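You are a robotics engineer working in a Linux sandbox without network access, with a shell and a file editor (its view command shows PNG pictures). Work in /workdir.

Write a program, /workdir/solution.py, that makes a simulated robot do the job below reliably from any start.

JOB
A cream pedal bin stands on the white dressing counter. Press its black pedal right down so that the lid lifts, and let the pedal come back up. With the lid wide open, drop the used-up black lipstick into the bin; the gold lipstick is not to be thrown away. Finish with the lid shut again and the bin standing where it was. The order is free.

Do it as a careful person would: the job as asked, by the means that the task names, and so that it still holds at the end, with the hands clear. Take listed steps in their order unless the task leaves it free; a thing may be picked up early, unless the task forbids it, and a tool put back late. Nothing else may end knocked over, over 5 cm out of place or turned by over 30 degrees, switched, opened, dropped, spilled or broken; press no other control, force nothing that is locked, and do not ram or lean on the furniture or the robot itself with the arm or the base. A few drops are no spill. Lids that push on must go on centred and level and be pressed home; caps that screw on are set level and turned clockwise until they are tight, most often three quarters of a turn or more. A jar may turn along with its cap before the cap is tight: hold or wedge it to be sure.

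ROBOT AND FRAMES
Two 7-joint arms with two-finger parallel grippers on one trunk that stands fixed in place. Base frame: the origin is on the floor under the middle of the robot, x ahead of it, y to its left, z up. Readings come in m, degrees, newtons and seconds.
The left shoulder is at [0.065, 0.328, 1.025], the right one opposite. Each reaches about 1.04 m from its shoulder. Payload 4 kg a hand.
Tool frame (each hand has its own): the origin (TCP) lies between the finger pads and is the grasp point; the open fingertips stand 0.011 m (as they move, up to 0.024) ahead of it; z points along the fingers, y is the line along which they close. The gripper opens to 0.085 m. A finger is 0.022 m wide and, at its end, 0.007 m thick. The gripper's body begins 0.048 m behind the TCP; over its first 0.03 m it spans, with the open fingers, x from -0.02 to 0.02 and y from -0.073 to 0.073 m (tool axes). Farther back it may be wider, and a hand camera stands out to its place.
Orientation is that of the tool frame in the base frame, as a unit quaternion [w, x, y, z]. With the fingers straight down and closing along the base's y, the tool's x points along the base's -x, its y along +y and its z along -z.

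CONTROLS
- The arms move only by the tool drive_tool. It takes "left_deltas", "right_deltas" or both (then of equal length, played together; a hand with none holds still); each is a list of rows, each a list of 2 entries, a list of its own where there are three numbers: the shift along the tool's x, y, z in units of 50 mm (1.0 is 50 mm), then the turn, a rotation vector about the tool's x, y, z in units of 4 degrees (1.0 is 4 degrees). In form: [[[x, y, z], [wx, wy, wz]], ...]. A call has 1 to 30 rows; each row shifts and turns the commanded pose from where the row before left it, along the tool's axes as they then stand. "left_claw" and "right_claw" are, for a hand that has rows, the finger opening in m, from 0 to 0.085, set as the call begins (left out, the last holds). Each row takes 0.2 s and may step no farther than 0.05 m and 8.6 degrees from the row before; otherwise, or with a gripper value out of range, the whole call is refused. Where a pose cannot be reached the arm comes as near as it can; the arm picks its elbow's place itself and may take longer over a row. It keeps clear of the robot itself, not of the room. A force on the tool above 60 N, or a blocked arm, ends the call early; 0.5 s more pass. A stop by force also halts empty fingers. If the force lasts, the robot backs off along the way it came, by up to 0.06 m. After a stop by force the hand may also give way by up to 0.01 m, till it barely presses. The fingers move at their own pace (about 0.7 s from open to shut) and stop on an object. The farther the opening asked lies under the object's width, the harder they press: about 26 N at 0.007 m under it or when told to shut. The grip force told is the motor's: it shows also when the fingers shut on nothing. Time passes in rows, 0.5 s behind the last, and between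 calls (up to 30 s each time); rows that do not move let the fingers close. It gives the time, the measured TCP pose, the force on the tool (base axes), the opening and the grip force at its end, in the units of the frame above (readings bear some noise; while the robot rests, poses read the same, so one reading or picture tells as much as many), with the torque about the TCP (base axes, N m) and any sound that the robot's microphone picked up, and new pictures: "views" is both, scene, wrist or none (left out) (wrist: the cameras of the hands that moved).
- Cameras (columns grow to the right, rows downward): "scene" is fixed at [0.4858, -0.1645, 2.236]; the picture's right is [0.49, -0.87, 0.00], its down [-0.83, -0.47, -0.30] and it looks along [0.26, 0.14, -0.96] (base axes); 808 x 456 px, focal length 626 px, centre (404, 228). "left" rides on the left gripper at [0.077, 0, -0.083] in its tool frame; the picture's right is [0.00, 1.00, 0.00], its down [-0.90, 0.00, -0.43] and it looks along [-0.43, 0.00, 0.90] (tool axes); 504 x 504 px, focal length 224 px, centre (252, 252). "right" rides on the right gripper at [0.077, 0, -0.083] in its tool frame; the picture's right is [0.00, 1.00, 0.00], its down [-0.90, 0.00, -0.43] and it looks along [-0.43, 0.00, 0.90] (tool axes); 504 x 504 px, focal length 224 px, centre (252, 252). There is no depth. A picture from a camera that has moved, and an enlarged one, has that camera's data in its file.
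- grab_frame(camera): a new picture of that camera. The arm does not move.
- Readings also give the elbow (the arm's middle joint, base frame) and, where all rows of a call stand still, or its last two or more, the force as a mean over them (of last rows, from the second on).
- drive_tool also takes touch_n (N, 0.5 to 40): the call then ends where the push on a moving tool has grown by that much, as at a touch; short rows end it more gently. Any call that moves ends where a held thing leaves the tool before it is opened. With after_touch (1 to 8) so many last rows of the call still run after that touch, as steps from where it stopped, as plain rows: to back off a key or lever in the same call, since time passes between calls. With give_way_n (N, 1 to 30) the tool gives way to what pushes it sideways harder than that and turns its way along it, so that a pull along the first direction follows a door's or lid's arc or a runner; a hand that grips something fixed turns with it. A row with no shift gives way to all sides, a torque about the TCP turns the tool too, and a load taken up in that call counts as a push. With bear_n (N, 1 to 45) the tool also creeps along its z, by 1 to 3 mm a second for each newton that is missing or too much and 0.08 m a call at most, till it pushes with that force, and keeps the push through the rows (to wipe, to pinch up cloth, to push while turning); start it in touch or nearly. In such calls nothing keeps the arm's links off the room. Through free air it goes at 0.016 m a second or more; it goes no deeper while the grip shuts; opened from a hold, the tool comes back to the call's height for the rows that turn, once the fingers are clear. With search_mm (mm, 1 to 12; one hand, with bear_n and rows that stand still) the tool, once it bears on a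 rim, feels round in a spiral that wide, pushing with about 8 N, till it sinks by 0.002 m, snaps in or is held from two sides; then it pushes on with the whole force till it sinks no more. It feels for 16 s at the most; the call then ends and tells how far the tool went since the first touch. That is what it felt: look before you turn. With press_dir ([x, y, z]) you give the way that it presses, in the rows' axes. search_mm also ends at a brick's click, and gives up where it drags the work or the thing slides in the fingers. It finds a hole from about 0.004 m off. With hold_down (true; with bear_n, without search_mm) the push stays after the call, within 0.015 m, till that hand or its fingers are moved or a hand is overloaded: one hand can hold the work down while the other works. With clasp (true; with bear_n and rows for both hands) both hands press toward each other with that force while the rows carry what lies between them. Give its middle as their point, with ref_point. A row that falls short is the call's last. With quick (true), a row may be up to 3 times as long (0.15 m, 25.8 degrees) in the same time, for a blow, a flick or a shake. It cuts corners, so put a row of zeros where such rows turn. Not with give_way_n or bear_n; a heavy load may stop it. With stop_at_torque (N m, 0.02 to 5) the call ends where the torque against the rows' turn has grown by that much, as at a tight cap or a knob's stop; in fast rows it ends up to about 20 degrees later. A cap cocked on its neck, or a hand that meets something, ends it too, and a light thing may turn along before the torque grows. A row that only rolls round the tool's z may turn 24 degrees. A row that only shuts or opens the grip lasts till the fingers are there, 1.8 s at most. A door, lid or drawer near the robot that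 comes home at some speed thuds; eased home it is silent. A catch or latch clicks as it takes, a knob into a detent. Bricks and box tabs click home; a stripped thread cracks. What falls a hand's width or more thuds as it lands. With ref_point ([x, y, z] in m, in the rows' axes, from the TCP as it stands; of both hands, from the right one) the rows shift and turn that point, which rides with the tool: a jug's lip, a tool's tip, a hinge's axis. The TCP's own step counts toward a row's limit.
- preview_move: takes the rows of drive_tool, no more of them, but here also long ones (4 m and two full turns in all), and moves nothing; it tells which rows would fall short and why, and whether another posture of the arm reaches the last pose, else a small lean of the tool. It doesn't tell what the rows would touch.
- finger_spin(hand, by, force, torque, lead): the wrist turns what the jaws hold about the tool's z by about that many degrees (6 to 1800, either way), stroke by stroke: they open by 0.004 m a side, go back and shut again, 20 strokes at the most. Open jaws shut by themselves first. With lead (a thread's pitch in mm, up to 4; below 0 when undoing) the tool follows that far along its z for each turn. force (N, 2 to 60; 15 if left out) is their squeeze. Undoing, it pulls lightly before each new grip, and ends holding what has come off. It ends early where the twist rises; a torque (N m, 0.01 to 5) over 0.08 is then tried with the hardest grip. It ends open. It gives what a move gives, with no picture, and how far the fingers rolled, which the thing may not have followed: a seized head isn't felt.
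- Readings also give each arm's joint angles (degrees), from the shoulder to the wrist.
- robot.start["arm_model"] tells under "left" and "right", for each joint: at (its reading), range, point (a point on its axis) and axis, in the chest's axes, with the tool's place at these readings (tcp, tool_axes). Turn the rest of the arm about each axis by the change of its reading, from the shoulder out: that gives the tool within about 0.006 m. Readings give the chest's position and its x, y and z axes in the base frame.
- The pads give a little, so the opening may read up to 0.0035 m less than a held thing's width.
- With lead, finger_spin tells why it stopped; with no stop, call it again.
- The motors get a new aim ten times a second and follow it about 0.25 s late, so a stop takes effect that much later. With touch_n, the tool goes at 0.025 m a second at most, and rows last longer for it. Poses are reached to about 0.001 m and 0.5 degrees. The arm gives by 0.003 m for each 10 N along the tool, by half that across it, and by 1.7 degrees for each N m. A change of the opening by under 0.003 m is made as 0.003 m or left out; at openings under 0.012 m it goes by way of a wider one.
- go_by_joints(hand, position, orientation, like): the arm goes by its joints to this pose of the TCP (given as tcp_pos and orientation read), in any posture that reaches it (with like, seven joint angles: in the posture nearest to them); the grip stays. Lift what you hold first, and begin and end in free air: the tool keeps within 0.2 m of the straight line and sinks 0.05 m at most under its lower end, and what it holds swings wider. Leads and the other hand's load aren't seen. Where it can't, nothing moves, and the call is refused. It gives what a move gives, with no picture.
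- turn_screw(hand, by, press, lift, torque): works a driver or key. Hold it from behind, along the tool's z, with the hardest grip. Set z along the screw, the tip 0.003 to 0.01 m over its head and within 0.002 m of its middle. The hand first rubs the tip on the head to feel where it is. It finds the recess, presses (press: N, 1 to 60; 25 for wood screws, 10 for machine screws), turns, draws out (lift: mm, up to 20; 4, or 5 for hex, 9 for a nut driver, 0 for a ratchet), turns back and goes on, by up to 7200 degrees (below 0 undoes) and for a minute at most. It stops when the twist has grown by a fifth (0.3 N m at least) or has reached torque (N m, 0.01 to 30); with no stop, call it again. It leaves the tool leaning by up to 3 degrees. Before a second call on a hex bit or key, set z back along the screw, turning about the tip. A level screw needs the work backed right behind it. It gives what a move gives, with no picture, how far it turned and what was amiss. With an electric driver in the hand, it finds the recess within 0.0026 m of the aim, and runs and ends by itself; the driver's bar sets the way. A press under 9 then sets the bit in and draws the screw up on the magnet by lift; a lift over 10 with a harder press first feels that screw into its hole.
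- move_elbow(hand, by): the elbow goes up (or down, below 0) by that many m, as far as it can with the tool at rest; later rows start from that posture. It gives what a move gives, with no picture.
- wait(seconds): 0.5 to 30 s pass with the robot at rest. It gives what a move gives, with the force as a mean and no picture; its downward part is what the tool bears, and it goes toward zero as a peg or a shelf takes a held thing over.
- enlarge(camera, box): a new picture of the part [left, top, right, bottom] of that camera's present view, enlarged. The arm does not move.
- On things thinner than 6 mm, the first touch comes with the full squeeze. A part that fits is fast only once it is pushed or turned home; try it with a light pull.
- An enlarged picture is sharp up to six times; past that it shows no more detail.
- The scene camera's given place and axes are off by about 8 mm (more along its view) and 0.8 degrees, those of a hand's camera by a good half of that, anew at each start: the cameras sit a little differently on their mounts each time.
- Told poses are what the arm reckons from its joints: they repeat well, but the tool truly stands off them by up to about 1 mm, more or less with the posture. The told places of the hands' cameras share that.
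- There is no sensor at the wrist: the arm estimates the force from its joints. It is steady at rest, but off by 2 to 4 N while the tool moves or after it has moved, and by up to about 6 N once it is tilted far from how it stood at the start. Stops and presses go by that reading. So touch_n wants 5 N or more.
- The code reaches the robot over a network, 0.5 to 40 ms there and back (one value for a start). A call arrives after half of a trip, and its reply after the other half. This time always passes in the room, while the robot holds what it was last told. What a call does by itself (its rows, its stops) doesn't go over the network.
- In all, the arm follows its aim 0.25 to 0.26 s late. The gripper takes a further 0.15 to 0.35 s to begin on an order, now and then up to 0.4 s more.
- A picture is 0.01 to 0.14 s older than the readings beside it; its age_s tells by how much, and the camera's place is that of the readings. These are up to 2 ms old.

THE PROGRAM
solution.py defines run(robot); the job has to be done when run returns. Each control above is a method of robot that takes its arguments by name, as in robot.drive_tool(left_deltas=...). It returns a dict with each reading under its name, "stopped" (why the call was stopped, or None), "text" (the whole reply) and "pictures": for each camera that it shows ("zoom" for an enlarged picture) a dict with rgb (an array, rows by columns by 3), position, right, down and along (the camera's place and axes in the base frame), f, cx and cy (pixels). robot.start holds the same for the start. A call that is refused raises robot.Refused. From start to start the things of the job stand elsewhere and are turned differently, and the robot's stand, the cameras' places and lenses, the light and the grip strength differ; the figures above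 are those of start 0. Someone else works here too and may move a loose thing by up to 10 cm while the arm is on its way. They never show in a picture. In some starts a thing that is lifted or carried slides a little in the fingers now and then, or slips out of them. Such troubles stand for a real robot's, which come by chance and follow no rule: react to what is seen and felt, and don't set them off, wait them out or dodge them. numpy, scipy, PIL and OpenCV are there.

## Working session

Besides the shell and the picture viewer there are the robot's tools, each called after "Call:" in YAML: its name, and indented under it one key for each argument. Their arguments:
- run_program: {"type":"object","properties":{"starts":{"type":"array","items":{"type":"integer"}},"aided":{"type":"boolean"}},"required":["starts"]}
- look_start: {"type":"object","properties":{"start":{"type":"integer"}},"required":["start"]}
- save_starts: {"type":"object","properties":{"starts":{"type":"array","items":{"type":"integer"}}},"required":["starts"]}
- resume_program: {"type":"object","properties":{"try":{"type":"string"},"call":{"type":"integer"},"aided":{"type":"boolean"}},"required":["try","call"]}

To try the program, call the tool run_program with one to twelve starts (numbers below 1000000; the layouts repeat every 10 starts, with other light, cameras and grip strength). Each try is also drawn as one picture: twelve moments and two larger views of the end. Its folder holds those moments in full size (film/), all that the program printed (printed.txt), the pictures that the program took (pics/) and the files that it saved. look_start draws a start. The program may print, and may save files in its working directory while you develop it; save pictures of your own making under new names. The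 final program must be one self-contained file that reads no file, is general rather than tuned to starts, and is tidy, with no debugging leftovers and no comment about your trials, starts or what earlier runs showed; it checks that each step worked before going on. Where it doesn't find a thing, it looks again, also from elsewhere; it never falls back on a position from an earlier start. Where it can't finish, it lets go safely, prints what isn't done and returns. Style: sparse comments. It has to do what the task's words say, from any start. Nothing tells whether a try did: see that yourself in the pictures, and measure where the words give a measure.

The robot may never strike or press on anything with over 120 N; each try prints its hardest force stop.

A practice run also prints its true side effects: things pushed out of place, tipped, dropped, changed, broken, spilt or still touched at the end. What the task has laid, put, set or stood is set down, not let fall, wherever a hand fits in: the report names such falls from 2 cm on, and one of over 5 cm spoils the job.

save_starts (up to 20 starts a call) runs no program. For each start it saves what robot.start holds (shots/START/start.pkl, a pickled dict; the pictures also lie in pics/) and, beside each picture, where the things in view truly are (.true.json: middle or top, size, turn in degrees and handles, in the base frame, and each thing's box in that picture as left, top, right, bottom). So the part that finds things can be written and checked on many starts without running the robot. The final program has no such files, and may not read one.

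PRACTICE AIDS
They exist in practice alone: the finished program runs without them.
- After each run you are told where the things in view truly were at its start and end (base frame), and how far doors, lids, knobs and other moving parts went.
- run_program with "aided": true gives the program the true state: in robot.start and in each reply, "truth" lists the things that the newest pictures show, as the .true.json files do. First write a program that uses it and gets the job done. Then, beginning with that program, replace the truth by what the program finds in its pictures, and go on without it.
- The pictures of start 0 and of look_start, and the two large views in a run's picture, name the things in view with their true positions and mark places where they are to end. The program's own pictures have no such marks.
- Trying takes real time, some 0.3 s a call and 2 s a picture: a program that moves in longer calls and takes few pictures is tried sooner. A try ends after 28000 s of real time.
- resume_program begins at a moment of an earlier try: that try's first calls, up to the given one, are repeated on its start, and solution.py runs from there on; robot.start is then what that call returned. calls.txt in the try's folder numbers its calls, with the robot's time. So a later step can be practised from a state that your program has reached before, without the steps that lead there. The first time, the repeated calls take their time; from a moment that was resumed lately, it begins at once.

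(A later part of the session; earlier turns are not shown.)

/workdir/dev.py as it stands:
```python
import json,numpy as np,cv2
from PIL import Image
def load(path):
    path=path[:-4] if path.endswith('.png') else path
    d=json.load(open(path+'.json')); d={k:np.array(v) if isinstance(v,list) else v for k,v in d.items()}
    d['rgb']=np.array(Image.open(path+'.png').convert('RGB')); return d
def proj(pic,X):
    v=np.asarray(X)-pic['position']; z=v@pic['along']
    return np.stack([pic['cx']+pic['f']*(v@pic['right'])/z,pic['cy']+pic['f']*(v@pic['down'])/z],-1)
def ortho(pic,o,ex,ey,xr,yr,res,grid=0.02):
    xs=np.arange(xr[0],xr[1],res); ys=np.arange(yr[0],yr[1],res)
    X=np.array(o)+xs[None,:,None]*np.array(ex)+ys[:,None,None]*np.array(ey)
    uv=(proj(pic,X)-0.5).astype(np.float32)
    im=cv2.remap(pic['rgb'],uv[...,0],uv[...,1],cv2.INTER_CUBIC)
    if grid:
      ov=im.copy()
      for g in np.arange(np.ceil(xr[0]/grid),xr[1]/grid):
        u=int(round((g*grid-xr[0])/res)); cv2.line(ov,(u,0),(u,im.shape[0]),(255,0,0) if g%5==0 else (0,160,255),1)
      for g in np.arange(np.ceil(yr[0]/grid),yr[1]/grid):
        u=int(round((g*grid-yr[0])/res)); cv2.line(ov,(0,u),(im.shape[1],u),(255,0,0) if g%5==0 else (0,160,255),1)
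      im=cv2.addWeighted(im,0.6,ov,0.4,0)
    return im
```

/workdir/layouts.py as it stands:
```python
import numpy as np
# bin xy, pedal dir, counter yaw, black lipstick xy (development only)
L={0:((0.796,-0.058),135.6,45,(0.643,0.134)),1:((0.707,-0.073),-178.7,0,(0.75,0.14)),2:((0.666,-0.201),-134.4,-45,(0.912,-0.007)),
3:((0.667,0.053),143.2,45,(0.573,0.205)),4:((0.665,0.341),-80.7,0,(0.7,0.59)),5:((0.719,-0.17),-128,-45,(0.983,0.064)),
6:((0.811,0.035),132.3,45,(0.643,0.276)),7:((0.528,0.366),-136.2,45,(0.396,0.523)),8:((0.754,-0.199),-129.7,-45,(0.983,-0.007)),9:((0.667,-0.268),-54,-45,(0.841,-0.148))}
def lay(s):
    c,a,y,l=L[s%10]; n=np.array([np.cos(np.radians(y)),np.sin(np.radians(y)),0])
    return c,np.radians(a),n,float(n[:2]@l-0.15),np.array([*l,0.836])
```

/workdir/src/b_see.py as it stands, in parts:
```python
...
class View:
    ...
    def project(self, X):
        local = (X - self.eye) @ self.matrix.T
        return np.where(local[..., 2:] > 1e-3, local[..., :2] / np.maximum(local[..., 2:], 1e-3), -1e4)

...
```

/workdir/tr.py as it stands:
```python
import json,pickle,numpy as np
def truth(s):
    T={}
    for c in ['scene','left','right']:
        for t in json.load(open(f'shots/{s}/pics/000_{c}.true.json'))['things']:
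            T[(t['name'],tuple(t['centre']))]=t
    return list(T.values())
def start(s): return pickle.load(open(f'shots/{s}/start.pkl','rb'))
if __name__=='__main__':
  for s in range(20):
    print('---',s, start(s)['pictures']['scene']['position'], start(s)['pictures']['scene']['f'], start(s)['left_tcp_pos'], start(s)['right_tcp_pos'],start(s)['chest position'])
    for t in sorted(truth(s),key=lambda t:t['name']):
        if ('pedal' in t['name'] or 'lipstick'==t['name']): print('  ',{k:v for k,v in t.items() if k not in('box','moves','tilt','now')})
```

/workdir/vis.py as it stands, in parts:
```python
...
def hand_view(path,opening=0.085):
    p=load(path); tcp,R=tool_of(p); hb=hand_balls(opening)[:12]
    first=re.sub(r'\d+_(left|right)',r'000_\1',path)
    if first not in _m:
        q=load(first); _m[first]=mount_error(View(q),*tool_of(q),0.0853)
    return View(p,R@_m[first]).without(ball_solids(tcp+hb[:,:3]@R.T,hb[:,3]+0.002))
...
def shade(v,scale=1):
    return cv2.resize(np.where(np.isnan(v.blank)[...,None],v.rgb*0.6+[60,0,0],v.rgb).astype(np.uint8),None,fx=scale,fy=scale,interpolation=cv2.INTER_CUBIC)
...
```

```bash
cd /workdir && for d in runs/011_*; do echo == $d; grep -v -E '^\[ *[0-9]+\] (swing|shift|grip|press)' $d/printed.txt | cut -c1-200; done
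```

```text
== runs/011_start40
[  7] lid [ 0.8   -0.06   1.149] 0.8330024 
[ 11]    plan looking left cost 1.0 bias 0.3 awk 0.0 gap 0.055 tilt 19 
[ 12]    plan looking right cost 1.1 bias 0.5 awk 0.0 gap 0.050 tilt 23 
[ 12] travel left looking cost 1.0 2 
[ 33] bin [ 0.801 -0.06   2.357] [ 0.794 -0.06   2.352] (np.float64(0.7253218884120172), np.float64(0.8181818181818182)) 
[ 45] counter [0.713 0.701 0.   ] 0.39824591113434543 
[ 46]    cand False [ 0.645  0.136 -0.198] 1.00 b/r 0.82 
[ 46]    cand False [ 1.242 -0.388  0.053] 0.47 b/r 0.65 
[ 46]    cand False [ 1.091 -0.325  0.003] 0.48 b/r 0.72 
[ 46]    cand False [0.644 0.134 0.307] 0.81 b/r 0.76 
[ 58]    plan pressing left cost 3.2 bias 1.4 awk 0.0 gap 0.026 tilt 33 
[ 60]    plan pushing_lid right cost 0.8 bias 0.2 awk 0.0 gap 0.060 tilt 68 
[ 64]    plan pressing right cost 3.0 bias 1.4 awk 0.0 gap 0.031 tilt 41 
[ 66]    plan pushing_lid left cost 1.0 bias 0.2 awk 0.0 gap 0.056 tilt 100 
[ 66]    plan resting left cost 0.4 bias 0.0 awk 0.0 gap 0.077 tilt 34 
[ 66] travel left resting cost 0.4 2 
[102] travel right pressing cost 4.0 2 
[114] check bin [0.002 0.002 0.016] 0.0023077789035236274 
[142]    plan pushing_lid left cost 1.2 bias 0.2 awk 0.0 gap 0.049 tilt 94 
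[158] travel left pushing_lid cost 1.2 2 
[233]    plan resting left cost 0.9 bias 0.0 awk 0.0 gap 0.078 tilt 15 
[233] travel left resting cost 0.9 2 
[277] dark mouth 1.0 
[278]    cand False [ 0.645  0.136 -0.109] 1.00 b/r 0.85 
[278]    cand False [ 1.242 -0.388  0.084] 0.49 b/r 0.64 
[278] look for stick at [0.645 0.136 0.836] 
[278]    plan looking left cost 0.5 bias 0.2 awk 0.0 gap 0.077 tilt 16 
[279]    plan looking right cost 0.6 bias 0.4 awk 0.0 gap 0.092 tilt 22 
[279]    plan resting right cost 0.4 bias 0.0 awk 0.0 gap 0.190 tilt 45 
[279] travel right resting cost 0.4 2 
[289] travel left looking cost 0.5 2 
[310]    cand False [ 0.645  0.132 -0.103] 0.68 b/r 0.77 
[310]    cand False [0.548 0.237 0.111] 0.00 b/r 0.31 
[310] STICK [0.645 0.132 0.836] False -0.10306182176611406 0.6822699994937311 
[315]    plan grasping left cost 1.9 bias 0.9 awk 0.0 gap 0.031 tilt 7 
[315]    plan dropping left cost 1.2 bias 0.8 awk 0.0 gap 0.049 tilt 59 
[317]    plan grasping right cost 3.3 bias 0.8 awk 0.0 gap 0.022 tilt 20 
[318]    plan grasping right cost 4.1 bias 1.8 awk 0.0 gap 0.025 tilt 24 
[318]    plan dropping right cost 1.3 bias 0.7 awk 0.0 gap 0.048 tilt 52 
[339] travel left grasping cost 1.9 2 
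[352]    cand False [ 0.644  0.133 -0.127] 0.73 b/r 0.76 
[352] aim 0.7279040863116583 [-0.001  0.001  0.   ] 
[387] travel left dropping cost 1.2 3 
[403] darks [None, np.float64(1.0)] 
[415]    plan pushing_lid left cost 117.8 bias 1.6 awk 0.0 gap -0.021 tilt 106 
[416]    plan pushing_lid right cost 1.8 bias 0.8 awk 0.0 gap 0.046 tilt 79 
[416]    plan resting left cost 0.8 bias 0.1 awk 0.0 gap 0.077 tilt 23 
[416] travel left resting cost 0.8 2 
[428] travel right pushing_lid cost 1.8 3 
[469] wait  t=176.8 heard: thud
[478]    plan resting right cost 0.5 bias 0.0 awk 0.0 gap 0.190 tilt 32 
[478] travel right resting cost 0.5 2 
[488] dark mouth 0.0 
== runs/011_start42
[ 10] lid [ 0.685 -0.175  1.149] 0.8856176 
[ 13]    plan looking left cost 1.4 bias 0.8 awk 0.0 gap 0.046 tilt 31 
[ 13]    plan looking right cost 0.6 bias 0.3 awk 0.0 gap 0.048 tilt 19 
[ 13] travel right looking cost 0.6 2 
[ 34] bin [ 0.691 -0.17   3.948] [ 0.664 -0.198  3.952] (np.float64(0.7257383966244726), np.float64(0.8181818181818182)) 
[ 48] counter [ 0.713 -0.701  0.   ] 0.49857643533772805 
[ 48]    cand False [ 0.91  -0.005 -0.087] 0.97 b/r 0.78 
[ 48]    cand False [ 0.487 -0.441  0.077] 0.83 b/r 0.60 
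[ 48]    cand False [ 1.029 -0.217  0.072] 0.71 b/r 0.77 
[ 48]    cand False [ 1.214 -0.075 -0.023] 0.79 b/r 0.78 
[ 48]    cand False [ 0.686 -0.526  0.217] 0.61 b/r 0.70 
[ 49]    cand False [ 0.704 -0.546 -0.079] 0.38 b/r 0.70 
[ 49]    cand False [ 0.592 -0.578 -0.012] 0.00 b/r 0.46 
[ 59]    plan pressing left cost 7.2 bias 1.7 awk 0.0 gap 0.009 tilt 41 
[ 61]    plan pushing_lid right cost 0.7 bias 0.2 awk 0.0 gap 0.052 tilt 64 
[ 65]    plan pressing right cost 3.6 bias 0.8 awk 0.0 gap 0.020 tilt 31 
[ 67]    plan pushing_lid left cost 1.0 bias 0.2 awk 0.0 gap 0.046 tilt 66 
[ 98] travel right pressing cost 4.5 2 
[105] check bin [ 0.001  0.001 -0.01 ] -0.03133025166923464 
[130]    plan pushing_lid left cost 0.9 bias 0.3 awk 0.0 gap 0.047 tilt 83 
[140] travel left pushing_lid cost 0.9 2 
[200]    plan resting left cost 0.4 bias 0.0 awk 0.0 gap 0.190 tilt 36 
[200] travel left resting cost 0.4 2 
[240] dark mouth 1.0 
[240]    cand False [ 0.487 -0.441 -0.098] 0.85 b/r 0.57 
[240]    cand False [ 1.028 -0.217 -0.025] 0.70 b/r 0.76 
[240]    cand False [ 1.214 -0.075  0.029] 0.80 b/r 0.79 
[240]    cand False [ 0.589 -0.825  0.079] 0.82 b/r 2.32 
[240]    cand False [ 0.685 -0.524 -0.028] 0.74 b/r 0.69 
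[240] look for stick at [ 0.91  -0.005  0.836] 
[241]    plan looking left cost 1.7 bias 1.0 awk 0.0 gap 0.054 tilt 35 
[241]    plan looking right cost 3.2 bias 2.4 awk 0.0 gap 0.043 tilt 44 
[242]    plan resting right cost 0.5 bias 0.0 awk 0.0 gap 0.076 tilt 13 
[242] travel right resting cost 0.5 2 
[252] travel left looking cost 1.7 2 
[276]    cand False [ 0.916 -0.004 -0.027] 1.00 b/r 0.78 
[276] STICK [ 0.916 -0.004  0.836] False -0.027022742121782496 1.0 
[284]    plan grasping left cost 1.3 bias 0.9 awk 0.0 gap 0.053 tilt 58 
[285]    plan dropping left cost 1.0 bias 0.7 awk 0.0 gap 0.050 tilt 55 
[290]    plan grasping right cost 3.2 bias 1.4 awk 0.0 gap 0.038 tilt 68 
[295]    plan grasping right cost 4.4 bias 2.4 awk 0.0 gap 0.041 tilt 64 
[296]    plan dropping right cost 0.6 bias 0.1 awk 0.0 gap 0.047 tilt 34 
[338] travel left grasping cost 1.3 2 
[351]    cand False [ 0.911 -0.006  0.047] 1.00 b/r 0.77 
[351] aim 1.0 [-0.005 -0.002  0.   ] 
[381] travel left dropping cost 1.0 4 
[407] darks [np.float64(1.0), np.float64(1.0)] 
[419]    plan pushing_lid left cost 0.6 bias 0.2 awk 0.0 gap 0.047 tilt 76 
[421]    plan pushing_lid right cost 3.3 bias 1.3 awk 0.0 gap 0.033 tilt 88 
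[430] travel left pushing_lid cost 0.6 3 
[469] wait  t=171.2 heard: thud
[479]    plan resting left cost 0.4 bias 0.0 awk 0.0 gap 0.190 tilt 7 
[479] travel left resting cost 0.4 2 
[486] dark mouth 0.0 
== runs/011_start43
[  8] lid [0.66  0.055 1.149] 0.901768 
[ 12]    plan looking left cost 0.8 bias 0.2 awk 0.0 gap 0.054 tilt 18 
[ 12]    plan looking right cost 1.0 bias 0.4 awk 0.0 gap 0.046 tilt 22 
[ 12] travel left looking cost 0.8 2 
[ 33] bin [0.664 0.053 2.495] [0.669 0.057 2.502] (np.float64(0.6929133858267716), np.float64(0.8)) 
[ 45] counter [0.707 0.707 0.   ] 0.3995051463086367 
[ 45]    cand False [0.577 0.209 0.232] 1.00 b/r 0.82 
[ 45]    cand False [ 1.443 -0.32   0.038] 0.39 b/r 0.73 
[ 46]    cand False [0.576 0.21  0.067] 0.88 b/r 0.92 
[ 46]    cand False [0.633 0.184 0.111] 0.00 b/r 0.00 
[ 58]    plan pressing left cost 4.4 bias 1.3 awk 0.0 gap 0.023 tilt 42 
[ 60]    plan pushing_lid right cost 0.8 bias 0.3 awk 0.0 gap 0.048 tilt 53 
[ 64]    plan pressing right cost 4.5 bias 1.6 awk 0.0 gap 0.026 tilt 41 
[ 66]    plan pushing_lid left cost 0.5 bias 0.2 awk 0.0 gap 0.046 tilt 63 
[ 67]    plan resting left cost 0.3 bias 0.0 awk 0.0 gap 0.060 tilt 51 
[ 67] travel left resting cost 0.3 2 
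[ 99] travel right pressing cost 4.9 3 
[119] TRAVEL FAILED 
[121]    plan pressing right cost 3.6 bias 1.1 awk 0.0 gap 0.021 tilt 35 
[121] travel right pressing cost 3.6 2 
[128] check bin [ 0.    -0.    -0.004] 0.005813953488372103 
[155]    plan pushing_lid left cost 0.7 bias 0.2 awk 0.0 gap 0.053 tilt 64 
[168] travel left pushing_lid cost 0.7 3 
[222]    plan resting left cost 0.6 bias 0.0 awk 0.0 gap 0.085 tilt 53 
[222] travel left resting cost 0.6 2 
[253] dark mouth 1.0 
[254]    cand False [ 0.577  0.21  -0.059] 1.00 b/r 0.82 
[254]    cand False [ 1.444 -0.32  -0.008] 0.40 b/r 0.75 
[254]    cand False [ 1.161 -0.136  0.156] 0.00 b/r 0.37 
[254] look for stick at [0.577 0.209 0.836] 
[254]    plan looking left cost 0.5 bias 0.1 awk 0.0 gap 0.085 tilt 12 
[255]    plan looking right cost 0.8 bias 0.5 awk 0.0 gap 0.051 tilt 26 
[255]    plan resting right cost 0.4 bias 0.0 awk 0.0 gap 0.149 tilt 45 
[255] travel right resting cost 0.4 2 
[264] travel left looking cost 0.5 2 
[283]    cand False [ 0.571  0.21  -0.091] 0.70 b/r 0.97 
[283]    cand False [ 0.588  0.178 -0.019] 0.00 b/r 0.00 
[283]    cand False [ 0.47   0.309 -0.078] 0.00 b/r 0.39 
[283]    cand False [0.678 0.187 0.053] 0.00 b/r 0.00 
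[283] STICK [0.571 0.21  0.836] False -0.09072331358605837 0.7036686762436933 
[290]    plan grasping left cost 4.1 bias 0.4 awk 0.0 gap 0.015 tilt 20 
[294]    plan grasping left cost 6.5 bias 1.5 awk 0.0 gap 0.008 tilt 15 
[295]    plan dropping left cost 0.6 bias 0.1 awk 0.0 gap 0.043 tilt 37 
[297]    plan grasping right cost 107.9 bias 1.8 awk 0.0 gap 0.002 tilt 59 
[299]    plan grasping right cost 108.9 bias 3.0 awk 0.0 gap 0.004 tilt 67 
[344] travel left grasping cost 4.1 2 
[362]    cand False [0.572 0.202 0.003] 0.48 b/r 0.86 
[362] aim 0.48078149582455765 [ 0.001 -0.008  0.   ] 
[391] travel left dropping cost 0.6 3 
[404] darks [np.float64(0.9939393939393939), None] 
[417]    plan pushing_lid left cost 8.4 bias 2.2 awk 0.0 gap 0.007 tilt 126 
[418]    plan pushing_lid right cost 1.3 bias 0.3 awk 0.0 gap 0.044 tilt 88 
[418]    plan resting left cost 0.6 bias 0.0 awk 0.0 gap 0.085 tilt 25 
[418] travel left resting cost 0.6 2 
[429] travel right pushing_lid cost 1.3 3 
[470] wait  t=183.7 heard: thud
[478]    plan resting right cost 0.5 bias 0.0 awk 0.0 gap 0.179 tilt 64 
[478] travel right resting cost 0.5 2 
[486] dark mouth 0.0 
== runs/011_start49
[  7] lid [ 0.655 -0.255  1.149] 0.59339124 
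[ 12]    plan looking left cost 15.9 bias 14.5 awk 0.0 gap 0.041 tilt 46 
[ 13]    plan looking right cost 1.4 bias 0.7 awk 0.0 gap 0.055 tilt 29 
[ 13] travel right looking cost 1.4 3 
[ 37] bin [ 0.655 -0.255  5.356] [ 0.666 -0.269  5.342] (np.float64(0.8102564102564103), np.float64(0.8)) 
[ 52] counter [ 0.701 -0.713  0.   ] 0.5444094412147484 
[ 52]    cand False [ 0.846 -0.146 -0.04 ] 0.78 b/r 0.87 
[ 52]    cand False [ 1.11  -0.146  0.148] 0.53 b/r 1.08 
[ 52]    cand False [ 1.141 -0.217 -0.079] 0.58 b/r 0.82 
[ 52]    cand False [ 0.392 -0.582 -0.058] 0.39 b/r 0.86 
[ 65]    plan pressing left cost 158.7 bias 4.2 awk 0.0 gap -0.081 tilt 69 
[ 70]    plan pressing right cost 5.1 bias 1.1 awk 0.0 gap 0.016 tilt 27 
[ 71]    plan pushing_lid left cost 9.4 bias 4.5 awk 0.0 gap 0.018 tilt 89 
[105] travel right pressing cost 14.6 2 
[117] check bin [-0.001  0.002  0.009] 0.02906976744186046 
[151]    plan pushing_lid left cost 7.3 bias 2.9 awk 0.0 gap 0.017 tilt 93 
[168] travel left pushing_lid cost 7.3 None 
[168] TRAVEL FAILED 
[170]    plan pushing_lid left cost 12.8 bias 4.3 awk 0.7 gap 0.007 tilt 97 
[170] travel left pushing_lid cost 12.8 3 
[257]    plan resting left cost 0.8 bias 0.0 awk 0.0 gap 0.184 tilt 62 
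[258] travel left resting cost 0.8 3 
[307] dark mouth 0.9904458598726115 
[308]    cand False [ 1.11  -0.146  0.021] 0.53 b/r 1.08 
[308]    cand False [ 0.846 -0.146 -0.063] 0.70 b/r 0.89 
[308]    cand False [ 1.142 -0.217  0.052] 0.54 b/r 0.83 
[308]    cand False [ 1.281 -0.031 -0.135] 0.52 b/r 0.86 
[308] look for stick at [ 0.846 -0.146  0.836] 
[309]    plan looking left cost 1.7 bias 1.1 awk 0.0 gap 0.053 tilt 37 
[309]    plan looking right cost 3.8 bias 2.4 awk 0.0 gap 0.037 tilt 49 
[309]    plan resting right cost 0.6 bias 0.0 awk 0.0 gap 0.163 tilt 22 
[309] travel right resting cost 0.6 2 
[324] travel left looking cost 1.7 2 
[351]    cand False [ 0.845 -0.151  0.275] 1.00 b/r 0.79 
[351] STICK [ 0.845 -0.151  0.836] False 0.27529608347824247 1.0 
[357]    plan grasping left cost 3.5 bias 1.4 awk 0.0 gap 0.025 tilt 70 
[361]    plan grasping left cost 3.6 bias 2.2 awk 0.0 gap 0.031 tilt 62 
[361]    plan dropping left cost 5.9 bias 2.9 awk 0.3 gap 0.035 tilt 97 
[364]    plan grasping right cost 7.3 bias 1.9 awk 0.0 gap 0.015 tilt 69 
[367]    plan grasping right cost 7.7 bias 3.0 awk 0.0 gap 0.013 tilt 78 
[367]    plan dropping right cost 0.6 bias -0.1 awk 0.0 gap 0.044 tilt 28 
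[367]    plan resting left cost 0.4 bias 0.0 awk 0.0 gap 0.190 tilt 24 
[367] travel left resting cost 0.4 2 
[401] travel right grasping cost 7.3 3 
[448]    cand False [ 0.841 -0.148  0.008] 1.00 b/r 0.82 
[448] aim 1.0 [-0.004  0.004  0.   ] 
[473] travel right dropping cost 0.6 4 
[521] darks [np.float64(0.9942857142857143), None] 
[538]    plan pushing_lid left cost 0.5 bias 0.2 awk 0.0 gap 0.051 tilt 63 
[539]    plan pushing_lid right cost 0.7 bias 0.1 awk 0.0 gap 0.049 tilt 48 
[539]    plan resting right cost 0.6 bias 0.0 awk 0.0 gap 0.161 tilt 23 
[539] travel right resting cost 0.6 2 
[557] travel left pushing_lid cost 0.5 2 
[592] wait  t=218.0 heard: thud
[601]    plan resting left cost 0.3 bias 0.0 awk 0.0 gap 0.190 tilt 34 
[601] travel left resting cost 0.3 2 
[608] dark mouth 0.0 
```

```bash
cd /workdir && ls runs/011_start43 runs/011_start43/film runs/011_start43/pics
```

```text
runs/011_start43:
calls.txt
film
film.png
pics
printed.txt
solution.py

runs/011_start43/film:
00_0s.png
01_34s.png
02_46s.png
03_65s.png
04_75s.png
05_95s.png
06_95s.png
07_126s.png
08_143s.png
09_161s.png
10_179s.png
11_192s.png

runs/011_start43/pics:
000_left.json
000_left.png
000_right.json
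000_right.png
000_scene.json
000_scene.png
003_scene.json
003_scene.png
007_left.json
007_left.png
009_left.json
009_left.png
011_left.json
011_left.png
023_right.json
023_right.png
024_scene.json
024_scene.png
054_scene.json
054_scene.png
055_scene.json
055_scene.png
063_left.json
063_left.png
066_left.json
066_left.png
068_left.json
068_left.png
075_left.json
075_left.png
086_left.json
086_left.png
087_scene.json
087_scene.png
111_scene.json
111_scene.png
```

View /workdir/runs/011_start43/film.png

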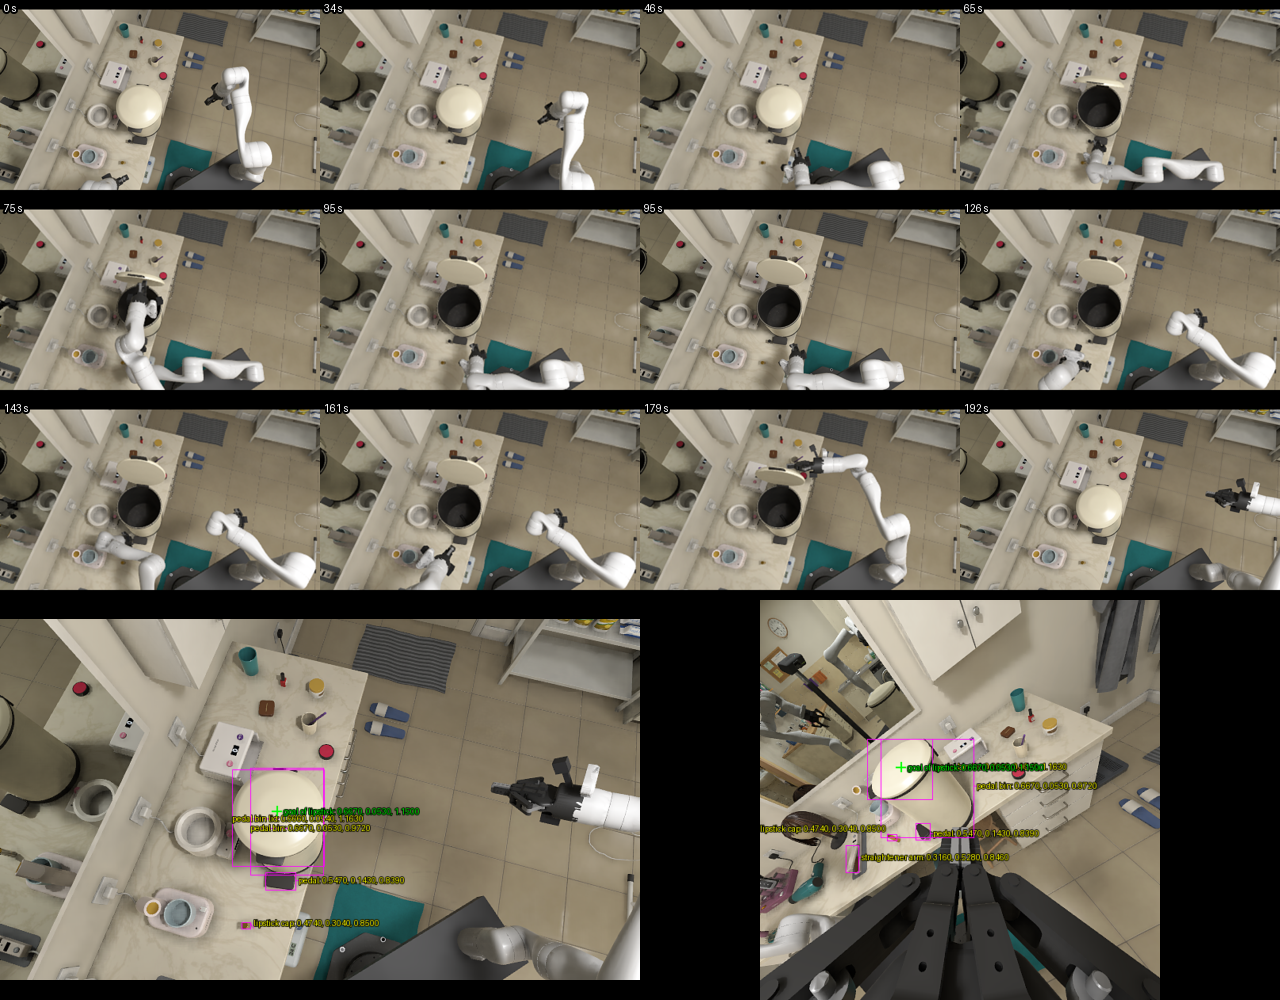

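```bash
cd /workdir && cat runs/011_start43/printed.txt | cut -c1-190 | sed -n 1,140p
```

```text
[  3] shift left [-0.12  0.    0.  ] [0.2527, 0.3365, 1.129] [0.3, 1.1, -0.3] [-0.12, 0.21, -0.14] 0.0851 None  t=1.5 
[  6] shift right [-0.12 -0.    0.  ] [0.3779, -0.3357, 1.1293] [0.2, 1.3, -1.9] [-0.24, 0.08, 0.06] 0.0851 None  t=3.8 
[  8] lid [0.66  0.055 1.149] 0.901768 
[ 12]    plan looking left cost 0.8 bias 0.2 awk 0.0 gap 0.054 tilt 18 
[ 12]    plan looking right cost 1.0 bias 0.4 awk 0.0 gap 0.046 tilt 22 
[ 12] travel left looking cost 0.8 2 
[ 21] swing left [-111.   13. -133.   89.    4.   93.  119.] off [ 9.  2.  4. -0.  3.  0. -4.] awk 0.0 0.0851 None  t=8.7 
[ 25] swing left [-135.   -9. -130.   74.  -15.   85.  106.] off [ 5. -1.  7. -0. -2.  1.  2.] awk 0.0 0.0851 None  t=10.7 
[ 29] shift left [-0.047 -0.051 -0.006] [0.4419, 0.1868, 1.1922] [0.0, 0.7, 1.3] [-0.04, 0.1, -0.07] 0.0851 None  t=12.0 
[ 32] shift left [-0.017  0.065 -0.015] [0.4244, 0.2517, 1.1773] [-0.7, 0.4, 0.8] [-0.17, -0.06, -0.04] 0.0851 None  t=13.3 
[ 33] bin [0.664 0.053 2.495] [0.669 0.057 2.502] (np.float64(0.6929133858267716), np.float64(0.8)) 
[ 45] counter [0.707 0.707 0.   ] 0.3995051463086367 
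[ 45]    cand False [0.577 0.209 0.232] 1.00 b/r 0.82 
[ 45]    cand False [ 1.443 -0.32   0.038] 0.39 b/r 0.73 
[ 46]    cand False [0.576 0.21  0.067] 0.88 b/r 0.92 
[ 46]    cand False [0.633 0.184 0.111] 0.00 b/r 0.00 
[ 58]    plan pressing left cost 4.4 bias 1.3 awk 0.0 gap 0.023 tilt 42 
[ 60]    plan pushing_lid right cost 0.8 bias 0.3 awk 0.0 gap 0.048 tilt 53 
[ 64]    plan pressing right cost 4.5 bias 1.6 awk 0.0 gap 0.026 tilt 41 
[ 66]    plan pushing_lid left cost 0.5 bias 0.2 awk 0.0 gap 0.046 tilt 63 
[ 67]    plan resting left cost 0.3 bias 0.0 awk 0.0 gap 0.060 tilt 51 
[ 67] travel left resting cost 0.3 2 
[ 94] swing left [-103.   37. -106.  108.  -14.   99.  111.] off [ 1.  2. -1.  0.  1. -1. -2.] awk 0.0 0.0851 None  t=33.8 
[ 97] grip right 0.0 0.0  t=35.5 
[ 99] travel right pressing cost 4.9 3 
[103] swing right [  74.   26.   77.   93.   -4.   95. -113.] off [ 0.  0.  1.  0. -0.  0.  0.] awk 0.0 0.0 None  t=38.9 
[108] swing right [ 71.  28.  44.  93.  14.  94. -81.] off [-1. -0. -1.  0.  1.  0. -1.] awk 0.0 0.0 None  t=41.2 
[113] swing right [ 67.  29.  14.  85.  31.  88. -44.] off [ 0.  0.  0. -0.  0.  0.  0.] awk 0.0 0.0 None  t=43.8 
[119] swing right [ 62.  30. -14.  77.  48.  82.  -7.] off [ 0. -0.  1.  0. -0. -0. -0.] awk 0.0 0.0 None  t=46.4 
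[119] TRAVEL FAILED 
[121]    plan pressing right cost 3.6 bias 1.1 awk 0.0 gap 0.021 tilt 35 
[121] travel right pressing cost 3.6 2 
[126] swing right [60. 34. -9. 73. 41. 80.  7.] off [-0. -0. -0.  0. -0. -0.  0.] awk 0.0 0.0 None  t=49.7 
[128] check bin [ 0.    -0.    -0.004] 0.005813953488372103 
[134] shift right [ 0.098  0.084 -0.105] [0.5392, 0.1571, 0.9283] [-3.0, 0.9, -0.9] [0.07, -0.43, 0.15] 0.0 None  t=52.4 
[143] shift right [-0.001 -0.    -0.084] [0.5378, 0.1573, 0.8557] [-3.3, -3.2, 12.7] [-0.17, -0.13, -0.08] 0.0 None  t=57.1 
[145] shift right [-0.    -0.    -0.002] [0.538, 0.1573, 0.8522] [-4.0, -2.2, 11.0] [-0.29, -0.34, -0.05] 0.0 None  t=57.9 
[145] press 0.011429203604035432 11.0 
[146] shift right [-0.    -0.    -0.002] [0.5381, 0.1575, 0.8482] [-4.1, -2.5, 10.2] [-0.18, -0.33, 0.0] 0.0 None  t=58.5 heard: click
[146] press 0.007429203604035428 10.2 
[148] shift right [-0.    -0.    -0.002] [0.5382, 0.1573, 0.8447] [-4.4, -1.6, 8.8] [-0.21, -0.4, -0.03] 0.0 None  t=59.3 
[148] press 0.0039292036040354805 8.8 
[150] shift right [-0.    -0.    -0.002] [0.5385, 0.157, 0.8418] [-2.5, 0.4, 7.4] [-0.23, -0.34, -0.05] 0.0 None  t=60.0 
[150] press 0.0010292036040354668 7.4 
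[151] shift right [-0.    -0.    -0.002] [0.5385, 0.1571, 0.8382] [-1.6, 0.2, 5.9] [-0.25, -0.37, 0.02] 0.0 None  t=60.7 
[151] press -0.0025707963959645808 5.9 
[154] shift right [-0.    -0.    -0.002] [0.5385, 0.1571, 0.8378] [-2.0, -1.0, 8.9] [-0.26, -0.39, -0.01] 0.0 None  t=61.4 
[154] press -0.0029707963959645367 8.9 
[155]    plan pushing_lid left cost 0.7 bias 0.2 awk 0.0 gap 0.053 tilt 64 
[165] grip left 0.0 0.0  t=64.7 
[168] travel left pushing_lid cost 0.7 3 
[172] swing left [-108.   33. -106.   93.  -29.   86.  105.] off [ 1.  2. -1.  0.  2. -1. -2.] awk 0.0 0.0 None  t=67.2 
[180] swing left [-111.    2. -126.   81.  -28.   42.  119.] off [ 7.  0.  7. -0.  1. -0. -1.] awk 0.0 0.0 None  t=70.1 
[184] shift left [ 0.058 -0.049 -0.048] [0.6234, 0.0434, 1.3159] [-1.6, -0.7, 1.7] [0.01, 0.2, 0.17] 0.0 None  t=71.6 
[195] shift left [ 0.061 -0.047  0.032] [0.6844, -0.0033, 1.3471] [-1.6, 0.4, 1.8] [-0.05, 0.16, 0.1] 0.0 None  t=75.4 
[206] shift left [ 0.045 -0.033  0.012] [0.7294, -0.0369, 1.3592] [-1.7, 1.0, 1.2] [0.04, 0.1, 0.07] 0.0 None  t=78.2 
[217] shift left [-0.107  0.079 -0.044] [0.6227, 0.0436, 1.3152] [-1.8, -0.9, 2.1] [0.19, 0.27, 0.31] 0.0 None  t=82.0 
[222] shift left [-0.058  0.049  0.049] [0.5644, 0.0918, 1.3644] [-1.5, -0.6, 1.5] [0.18, 0.23, 0.19] 0.0 None  t=83.5 
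[222]    plan resting left cost 0.6 bias 0.0 awk 0.0 gap 0.085 tilt 53 
[222] travel left resting cost 0.6 2 
[232] swing left [-122.   17. -120.   93.  -27.   71.   95.] off [ 6.  3.  1. -0.  5. -2. -4.] awk 0.0 0.0 None  t=86.0 
[238] swing left [-144.   31. -125.  104.  -28.  100.   73.] off [ 4.  3. -1. -0.  2. -3. -5.] awk 0.0 0.0 None  t=88.2 
[247] shift right [ 0.   -0.    0.09] [0.538, 0.1576, 0.92] [-0.5, 1.2, -2.1] [-0.15, -0.24, -0.12] 0.0 None  t=92.5 
[252] shift right [-0.098 -0.084  0.113] [0.4398, 0.0744, 1.0326] [-1.1, 2.0, -2.4] [-0.26, -0.31, -0.21] 0.0 None  t=94.9 
[253] dark mouth 1.0 
[254]    cand False [ 0.577  0.21  -0.059] 1.00 b/r 0.82 
[254]    cand False [ 1.444 -0.32  -0.008] 0.40 b/r 0.75 
[254]    cand False [ 1.161 -0.136  0.156] 0.00 b/r 0.37 
[254] look for stick at [0.577 0.209 0.836] 
[254]    plan looking left cost 0.5 bias 0.1 awk 0.0 gap 0.085 tilt 12 
[255]    plan looking right cost 0.8 bias 0.5 awk 0.0 gap 0.051 tilt 26 
[255]    plan resting right cost 0.4 bias 0.0 awk 0.0 gap 0.149 tilt 45 
[255] travel right resting cost 0.4 2 
[261] swing right [50. 20.  5. 88. 38. 89. 23.] off [-1. -0. -1.  0.  0.  0. -0.] awk 0.0 0.0 None  t=98.1 
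[264] swing right [ 40.   6.  18. 103.  35.  98.  38.] off [-3.  0. -3. -0.  0.  0. -0.] awk 0.0 0.0 None  t=99.7 
[264] travel left looking cost 0.5 2 
[267] swing left [-145.    8. -125.   86.  -26.   96.   66.] off [10.  2.  6. -0.  2. -1. -3.] awk 0.0 0.0 None  t=101.5 
[271] swing left [-150.  -17. -124.   69.  -25.   95.   64.] off [ 3. -1.  6. -0. -2.  1.  2.] awk 0.0 0.0 None  t=103.5 
[274] grip left 0.085 0.0848  t=105.2 
[279] shift left [ 0.018 -0.066  0.012] [0.5226, 0.252, 1.1936] [0.3, 0.3, 0.9] [-0.03, 0.21, -0.14] 0.0848 None  t=107.5 
[282] shift left [-0.066  0.015 -0.013] [0.4561, 0.2681, 1.1805] [0.0, 0.5, 1.2] [-0.11, 0.08, 0.0] 0.0848 None  t=109.0 
[283]    cand False [ 0.571  0.21  -0.091] 0.70 b/r 0.97 
[283]    cand False [ 0.588  0.178 -0.019] 0.00 b/r 0.00 
[283]    cand False [ 0.47   0.309 -0.078] 0.00 b/r 0.39 
[283]    cand False [0.678 0.187 0.053] 0.00 b/r 0.00 
[283] STICK [0.571 0.21  0.836] False -0.09072331358605837 0.7036686762436933 
[290]    plan grasping left cost 4.1 bias 0.4 awk 0.0 gap 0.015 tilt 20 
[294]    plan grasping left cost 6.5 bias 1.5 awk 0.0 gap 0.008 tilt 15 
[295]    plan dropping left cost 0.6 bias 0.1 awk 0.0 gap 0.043 tilt 37 
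[297]    plan grasping right cost 107.9 bias 1.8 awk 0.0 gap 0.002 tilt 59 
[299]    plan grasping right cost 108.9 bias 3.0 awk 0.0 gap 0.004 tilt 67 
[341] grip left 0.07 0.07  t=126.5 
[344] travel left grasping cost 4.1 2 
[357] swing left [-148.  -28. -112.   89.  -39.   96.  -41.] off [ 2. -2.  4. -0. -2.  2.  2.] awk 0.0 0.07 None  t=132.8 
[361] shift left [ 0.125 -0.059 -0.114] [0.5757, 0.2332, 0.938] [-0.4, 1.0, 1.1] [-0.13, 0.04, -0.1] 0.07 None  t=135.2 
[362]    cand False [0.572 0.202 0.003] 0.48 b/r 0.86 
[362] aim 0.48078149582455765 [ 0.001 -0.008  0.   ] 
[365] shift left [-0.001 -0.013 -0.024] [0.575, 0.2195, 0.914] [0.2, 1.9, 1.7] [-0.2, 0.22, -0.17] 0.07 None  t=136.9 
[371] shift left [-0.003 -0.017 -0.073] [0.5713, 0.2021, 0.8413] [-0.3, -0.6, 0.9] [0.14, -0.05, 0.01] 0.07 None  t=140.4 
[375] grip left 0.0 0.0207  t=142.1 
[383] shift left [0.004 0.031 0.096] [0.576, 0.2341, 0.9378] [-0.8, 0.1, -0.1] [-0.11, -0.16, -0.17] 0.0207 None  t=144.8 
[391] shift left [-0.126  0.059  0.115] [0.4493, 0.2921, 1.0515] [-1.1, -1.7, 0.1] [0.3, -0.23, 0.12] 0.0207 None  t=147.3 
[391] travel left dropping cost 0.6 3 
[398] swing left [-140.  -24. -111.   60.  -15.   87.  -36.] off [ 1. -2.  5. -0. -4.  1.  2.] awk 0.0 0.0207 None  t=149.4 
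[403] swing left [-132.  -35. -126.   39.  -24.   79.  -27.] off [ 1. -1.  5.  0. -4.  1.  1.] awk 0.0 0.0207 None  t=151.1 
[404] darks [np.float64(0.9939393939393939), None] 
[408] shift left [ 0.     0.    -0.095] [0.6756, 0.0606, 1.1533] [-1.1, 0.9, 0.7] [-0.27, 0.01, 0.07] 0.0207 None  t=152.7 
[411] grip left 0.045 0.0448  t=154.0 heard: thud
[416] shift left [-0.    -0.     0.096] [0.6756, 0.0606, 1.2482] [-0.7, 1.1, 0.5] [-0.24, 0.08, 0.11] 0.0448 None  t=156.5 
[417]    plan pushing_lid left cost 8.4 bias 2.2 awk 0.0 gap 0.007 tilt 126 
[418]    plan pushing_lid right cost 1.3 bias 0.3 awk 0.0 gap 0.044 tilt 88 
[418]    plan resting left cost 0.6 bias 0.0 awk 0.0 gap 0.085 tilt 25 
[418] travel left resting cost 0.6 2 
[425] swing left [-133.   -2. -134.   69.  -17.   89.  -26.] off [11. -0. 11.  0. -1. -0.  0.] awk 0.0 0.0448 None  t=160.8 
[429] swing left [-134.   33. -148.   99.   -5.   97.  -26.] off [ 4.  1.  0.  0.  1. -0. -3.] awk 0.0 0.0448 None  t=163.1 
[429] travel right pushing_lid cost 1.3 3 
[433] swing right [26. 12. 16. 91.  7. 94. 37.] off [-1.  0. -1. -0.  0.  0. -0.] awk 0.0 0.0 None  t=165.3 
[437] swing right [ 16.  18.  18.  78. -22.  90.  36.] off [-1. -0. -2.  0.  1. -0. -0.] awk 0.0 0.0 None  t=167.4 
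[440] swing right [  5.  23.  19.  66. -50.  85.  35.] off [-1.  0. -1. -1.  0.  0. -0.] awk 0.0 0.0 None  t=169.6 
[444] swing right [ -4.  29.  21.  54. -79.  81.  34.] off [-2. -0. -4. -0.  2. -1. -1.] awk 0.0 0.0 None  t=171.7 
[447] swing right [ -6.  38.  19.  53. -99.  83.  42.] off [ 0.  0.  1. -0. -0.  0. -0.] awk 0.0 0.0 None  t=173.5 
[450] shift right [ 0.054  0.073 -0.005] [0.8146, -0.127, 1.3449] [-4.3, -4.2, -2.8] [0.41, -0.39, -0.16] 0.0 None  t=175.0 
[459] shift right [-0.067  0.049  0.008] [0.7481, -0.0773, 1.3511] [-2.4, -3.6, -2.4] [0.31, -0.42, -0.04] 0.0 None  t=179.0 
[468] shift right [-0.053  0.039 -0.004] [0.6948, -0.0385, 1.3476] [-1.5, -3.7, -0.9] [0.13, -0.2, -0.05] 0.0 None  t=182.2 
[470] wait  t=183.7 heard: thud
[474] shift right [ 0.12  -0.089 -0.004] [0.8145, -0.1281, 1.3427] [-3.7, -3.3, -1.3] [0.27, -0.28, -0.3] 0.0 None  t=185.9 
[477] shift right [-0.053 -0.071  0.006] [0.7612, -0.1991, 1.3493] [-1.8, -3.2, -1.5] [0.01, -0.32, 0.09] 0.0 None  t=187.4 
[478]    plan resting right cost 0.5 bias 0.0 awk 0.0 gap 0.179 tilt 64 
[478] travel right resting cost 0.5 2 
[482] swing right [-12.  13.  27.  71. -78.  87.  47.] off [ 0.  0.  0.  0. -0.  0.  0.] awk 0.0 0.0 None  t=189.6 
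[486] swing right [-17. -11.  35.  89. -57.  92.  51.] off [-2.  0. -1.  0. -1.  1.  1.] awk 0.0 0.0 None  t=191.5 
[486] dark mouth 0.0 
```

```bash
cd /workdir && cat mont.py vis.py | head -80; ls runs/011_start40/pics | grep png; cat runs/011_start43/pics/075_left.json
```

```text
import sys
from PIL import Image
def mont(files,out,cols,w):
    ims=[Image.open(f).convert('RGB') for f in files]
    ims=[i.resize((w,int(w*i.height/i.width)),Image.LANCZOS) for i in ims]
    h=max(i.height for i in ims); rows=-(-len(ims)//cols)
    m=Image.new('RGB',(cols*w,rows*h))
    for k,i in enumerate(ims): m.paste(i,(k%cols*w,k//cols*h))
    m.save(out)
if __name__=='__main__': mont(sys.argv[4:],sys.argv[1],int(sys.argv[2]),int(sys.argv[3]))
import sys,glob,os,time,re
exec(open('src/a_geo.py').read()+open('src/dev_log.py').read()+open('src/b_see.py').read()+open('src/c_plan.py').read()+open('src/d_body.py').read())
from tr import start
from layouts import lay
from dev import load
np.set_printoptions(precision=3,suppress=True,linewidth=200)
class Rb:
    def __init__(s,st): s.start=st
def scene_view(s):
    d=start(s); b=Body(Rb(d)); L=[b.balls(h) for h in HANDS]
    return View(d['pictures']['scene']).without(ball_solids(np.vstack([l[0] for l in L]),np.hstack([l[1] for l in L])+0.015))
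def tool_of(p):
    ax=np.array([p['right'],p['down'],p['along']])
    cam=np.array([[0,1,0],[-0.9,0,-0.43],[-0.43,0,0.9]]); cam=unit(cam); R=ax.T@cam
    return p['position']-R@CAMERA,R
_m={}
def hand_view(path,opening=0.085):
    p=load(path); tcp,R=tool_of(p); hb=hand_balls(opening)[:12]
    first=re.sub(r'\d+_(left|right)',r'000_\1',path)
    if first not in _m:
        q=load(first); _m[first]=mount_error(View(q),*tool_of(q),0.0853)
    return View(p,R@_m[first]).without(ball_solids(tcp+hb[:,:3]@R.T,hb[:,3]+0.002))
def scans():
    for d in sorted(glob.glob('runs/005_*')+glob.glob('runs/006_*')):
        s=int(d.split('start')[1]); f=[x for x in sorted(glob.glob(d+'/pics/*.png')) if '000_' not in x]
        yield s,0,f[:3]
        yield s,1,f[3:6]
def shade(v,scale=1):
    return cv2.resize(np.where(np.isnan(v.blank)[...,None],v.rgb*0.6+[60,0,0],v.rgb).astype(np.uint8),None,fx=scale,fy=scale,interpolation=cv2.INTER_CUBIC)
def dots(im,v,X,scale=1,col=(255,0,0),r=1):
    for u in v.project(X): cv2.circle(im,tuple(np.clip((u+0.5)*scale,-9999,9999).astype(int)),r,col,-1)
    return im
def wrap(a): return (a+np.pi)%(2*np.pi)-np.pi
000_left.png
000_right.png
000_scene.png
003_scene.png
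007_left.png
009_left.png
012_left.png
021_right.png
022_scene.png
056_scene.png
057_scene.png
065_left.png
067_left.png
069_left.png
075_left.png
086_left.png
087_scene.png
110_scene.png
{"position": [0.5946, 0.3313, 0.9902], "right": [0.981, -0.1941, 0.0015], "down": [-0.1379, -0.6914, 0.7092], "along": [-0.1367, -0.6959, -0.705], "f": 223.9, "cx": 252.0, "cy": 252.0, "age_s": 0.023}
```

```bash
cd /workdir && cat > t20.py <<'E'
exec(open('vis.py').read())
import json
rows=[]
for d,fs,c in (('runs/011_start43',['063_left','066_left','068_left','075_left'],(0.572,0.209)),('runs/011_start40',['065_left','067_left','069_left','075_left'],(0.645,0.133))):
    row=[]
    for f in fs:
        v=hand_view(f'{d}/pics/{f}.png',0.085 if f!='075_left' else 0.07)
        u=v.project(np.array([*c,0.836])).astype(int)
        h=40 if f!='075_left' else 70
        im=shade(v)[max(0,u[1]-h):u[1]+h,max(0,u[0]-h):u[0]+h]
        row.append(cv2.resize(im,(320,320),interpolation=cv2.INTER_CUBIC))
    rows.append(np.hstack(row))
cv2.imwrite('o1/a.png',np.vstack(rows)[...,::-1])
E
python t20.py
```

```text
(no output)
```

View /workdir/o1/a.png

```text
The path /workdir/o1/a.png does not exist. Please provide a valid path.
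```

```bash
cd /workdir && ls -la o1 o2 | head; ls pics | head; mkdir -p out; sed -i 's#o1/a.png#out/a.png#' t20.py; python t20.py; ls out
```

```text
-rw-r--r-- 1 agent agent 4556 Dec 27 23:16 o1
-rw-r--r-- 1 agent agent 4474 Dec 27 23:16 o2
a.png
c0_0.png
c0_1.png
c1_0.png
c1_1.png
m.png
m0.png
m1.png
m2.png
m3.png
a.png
```

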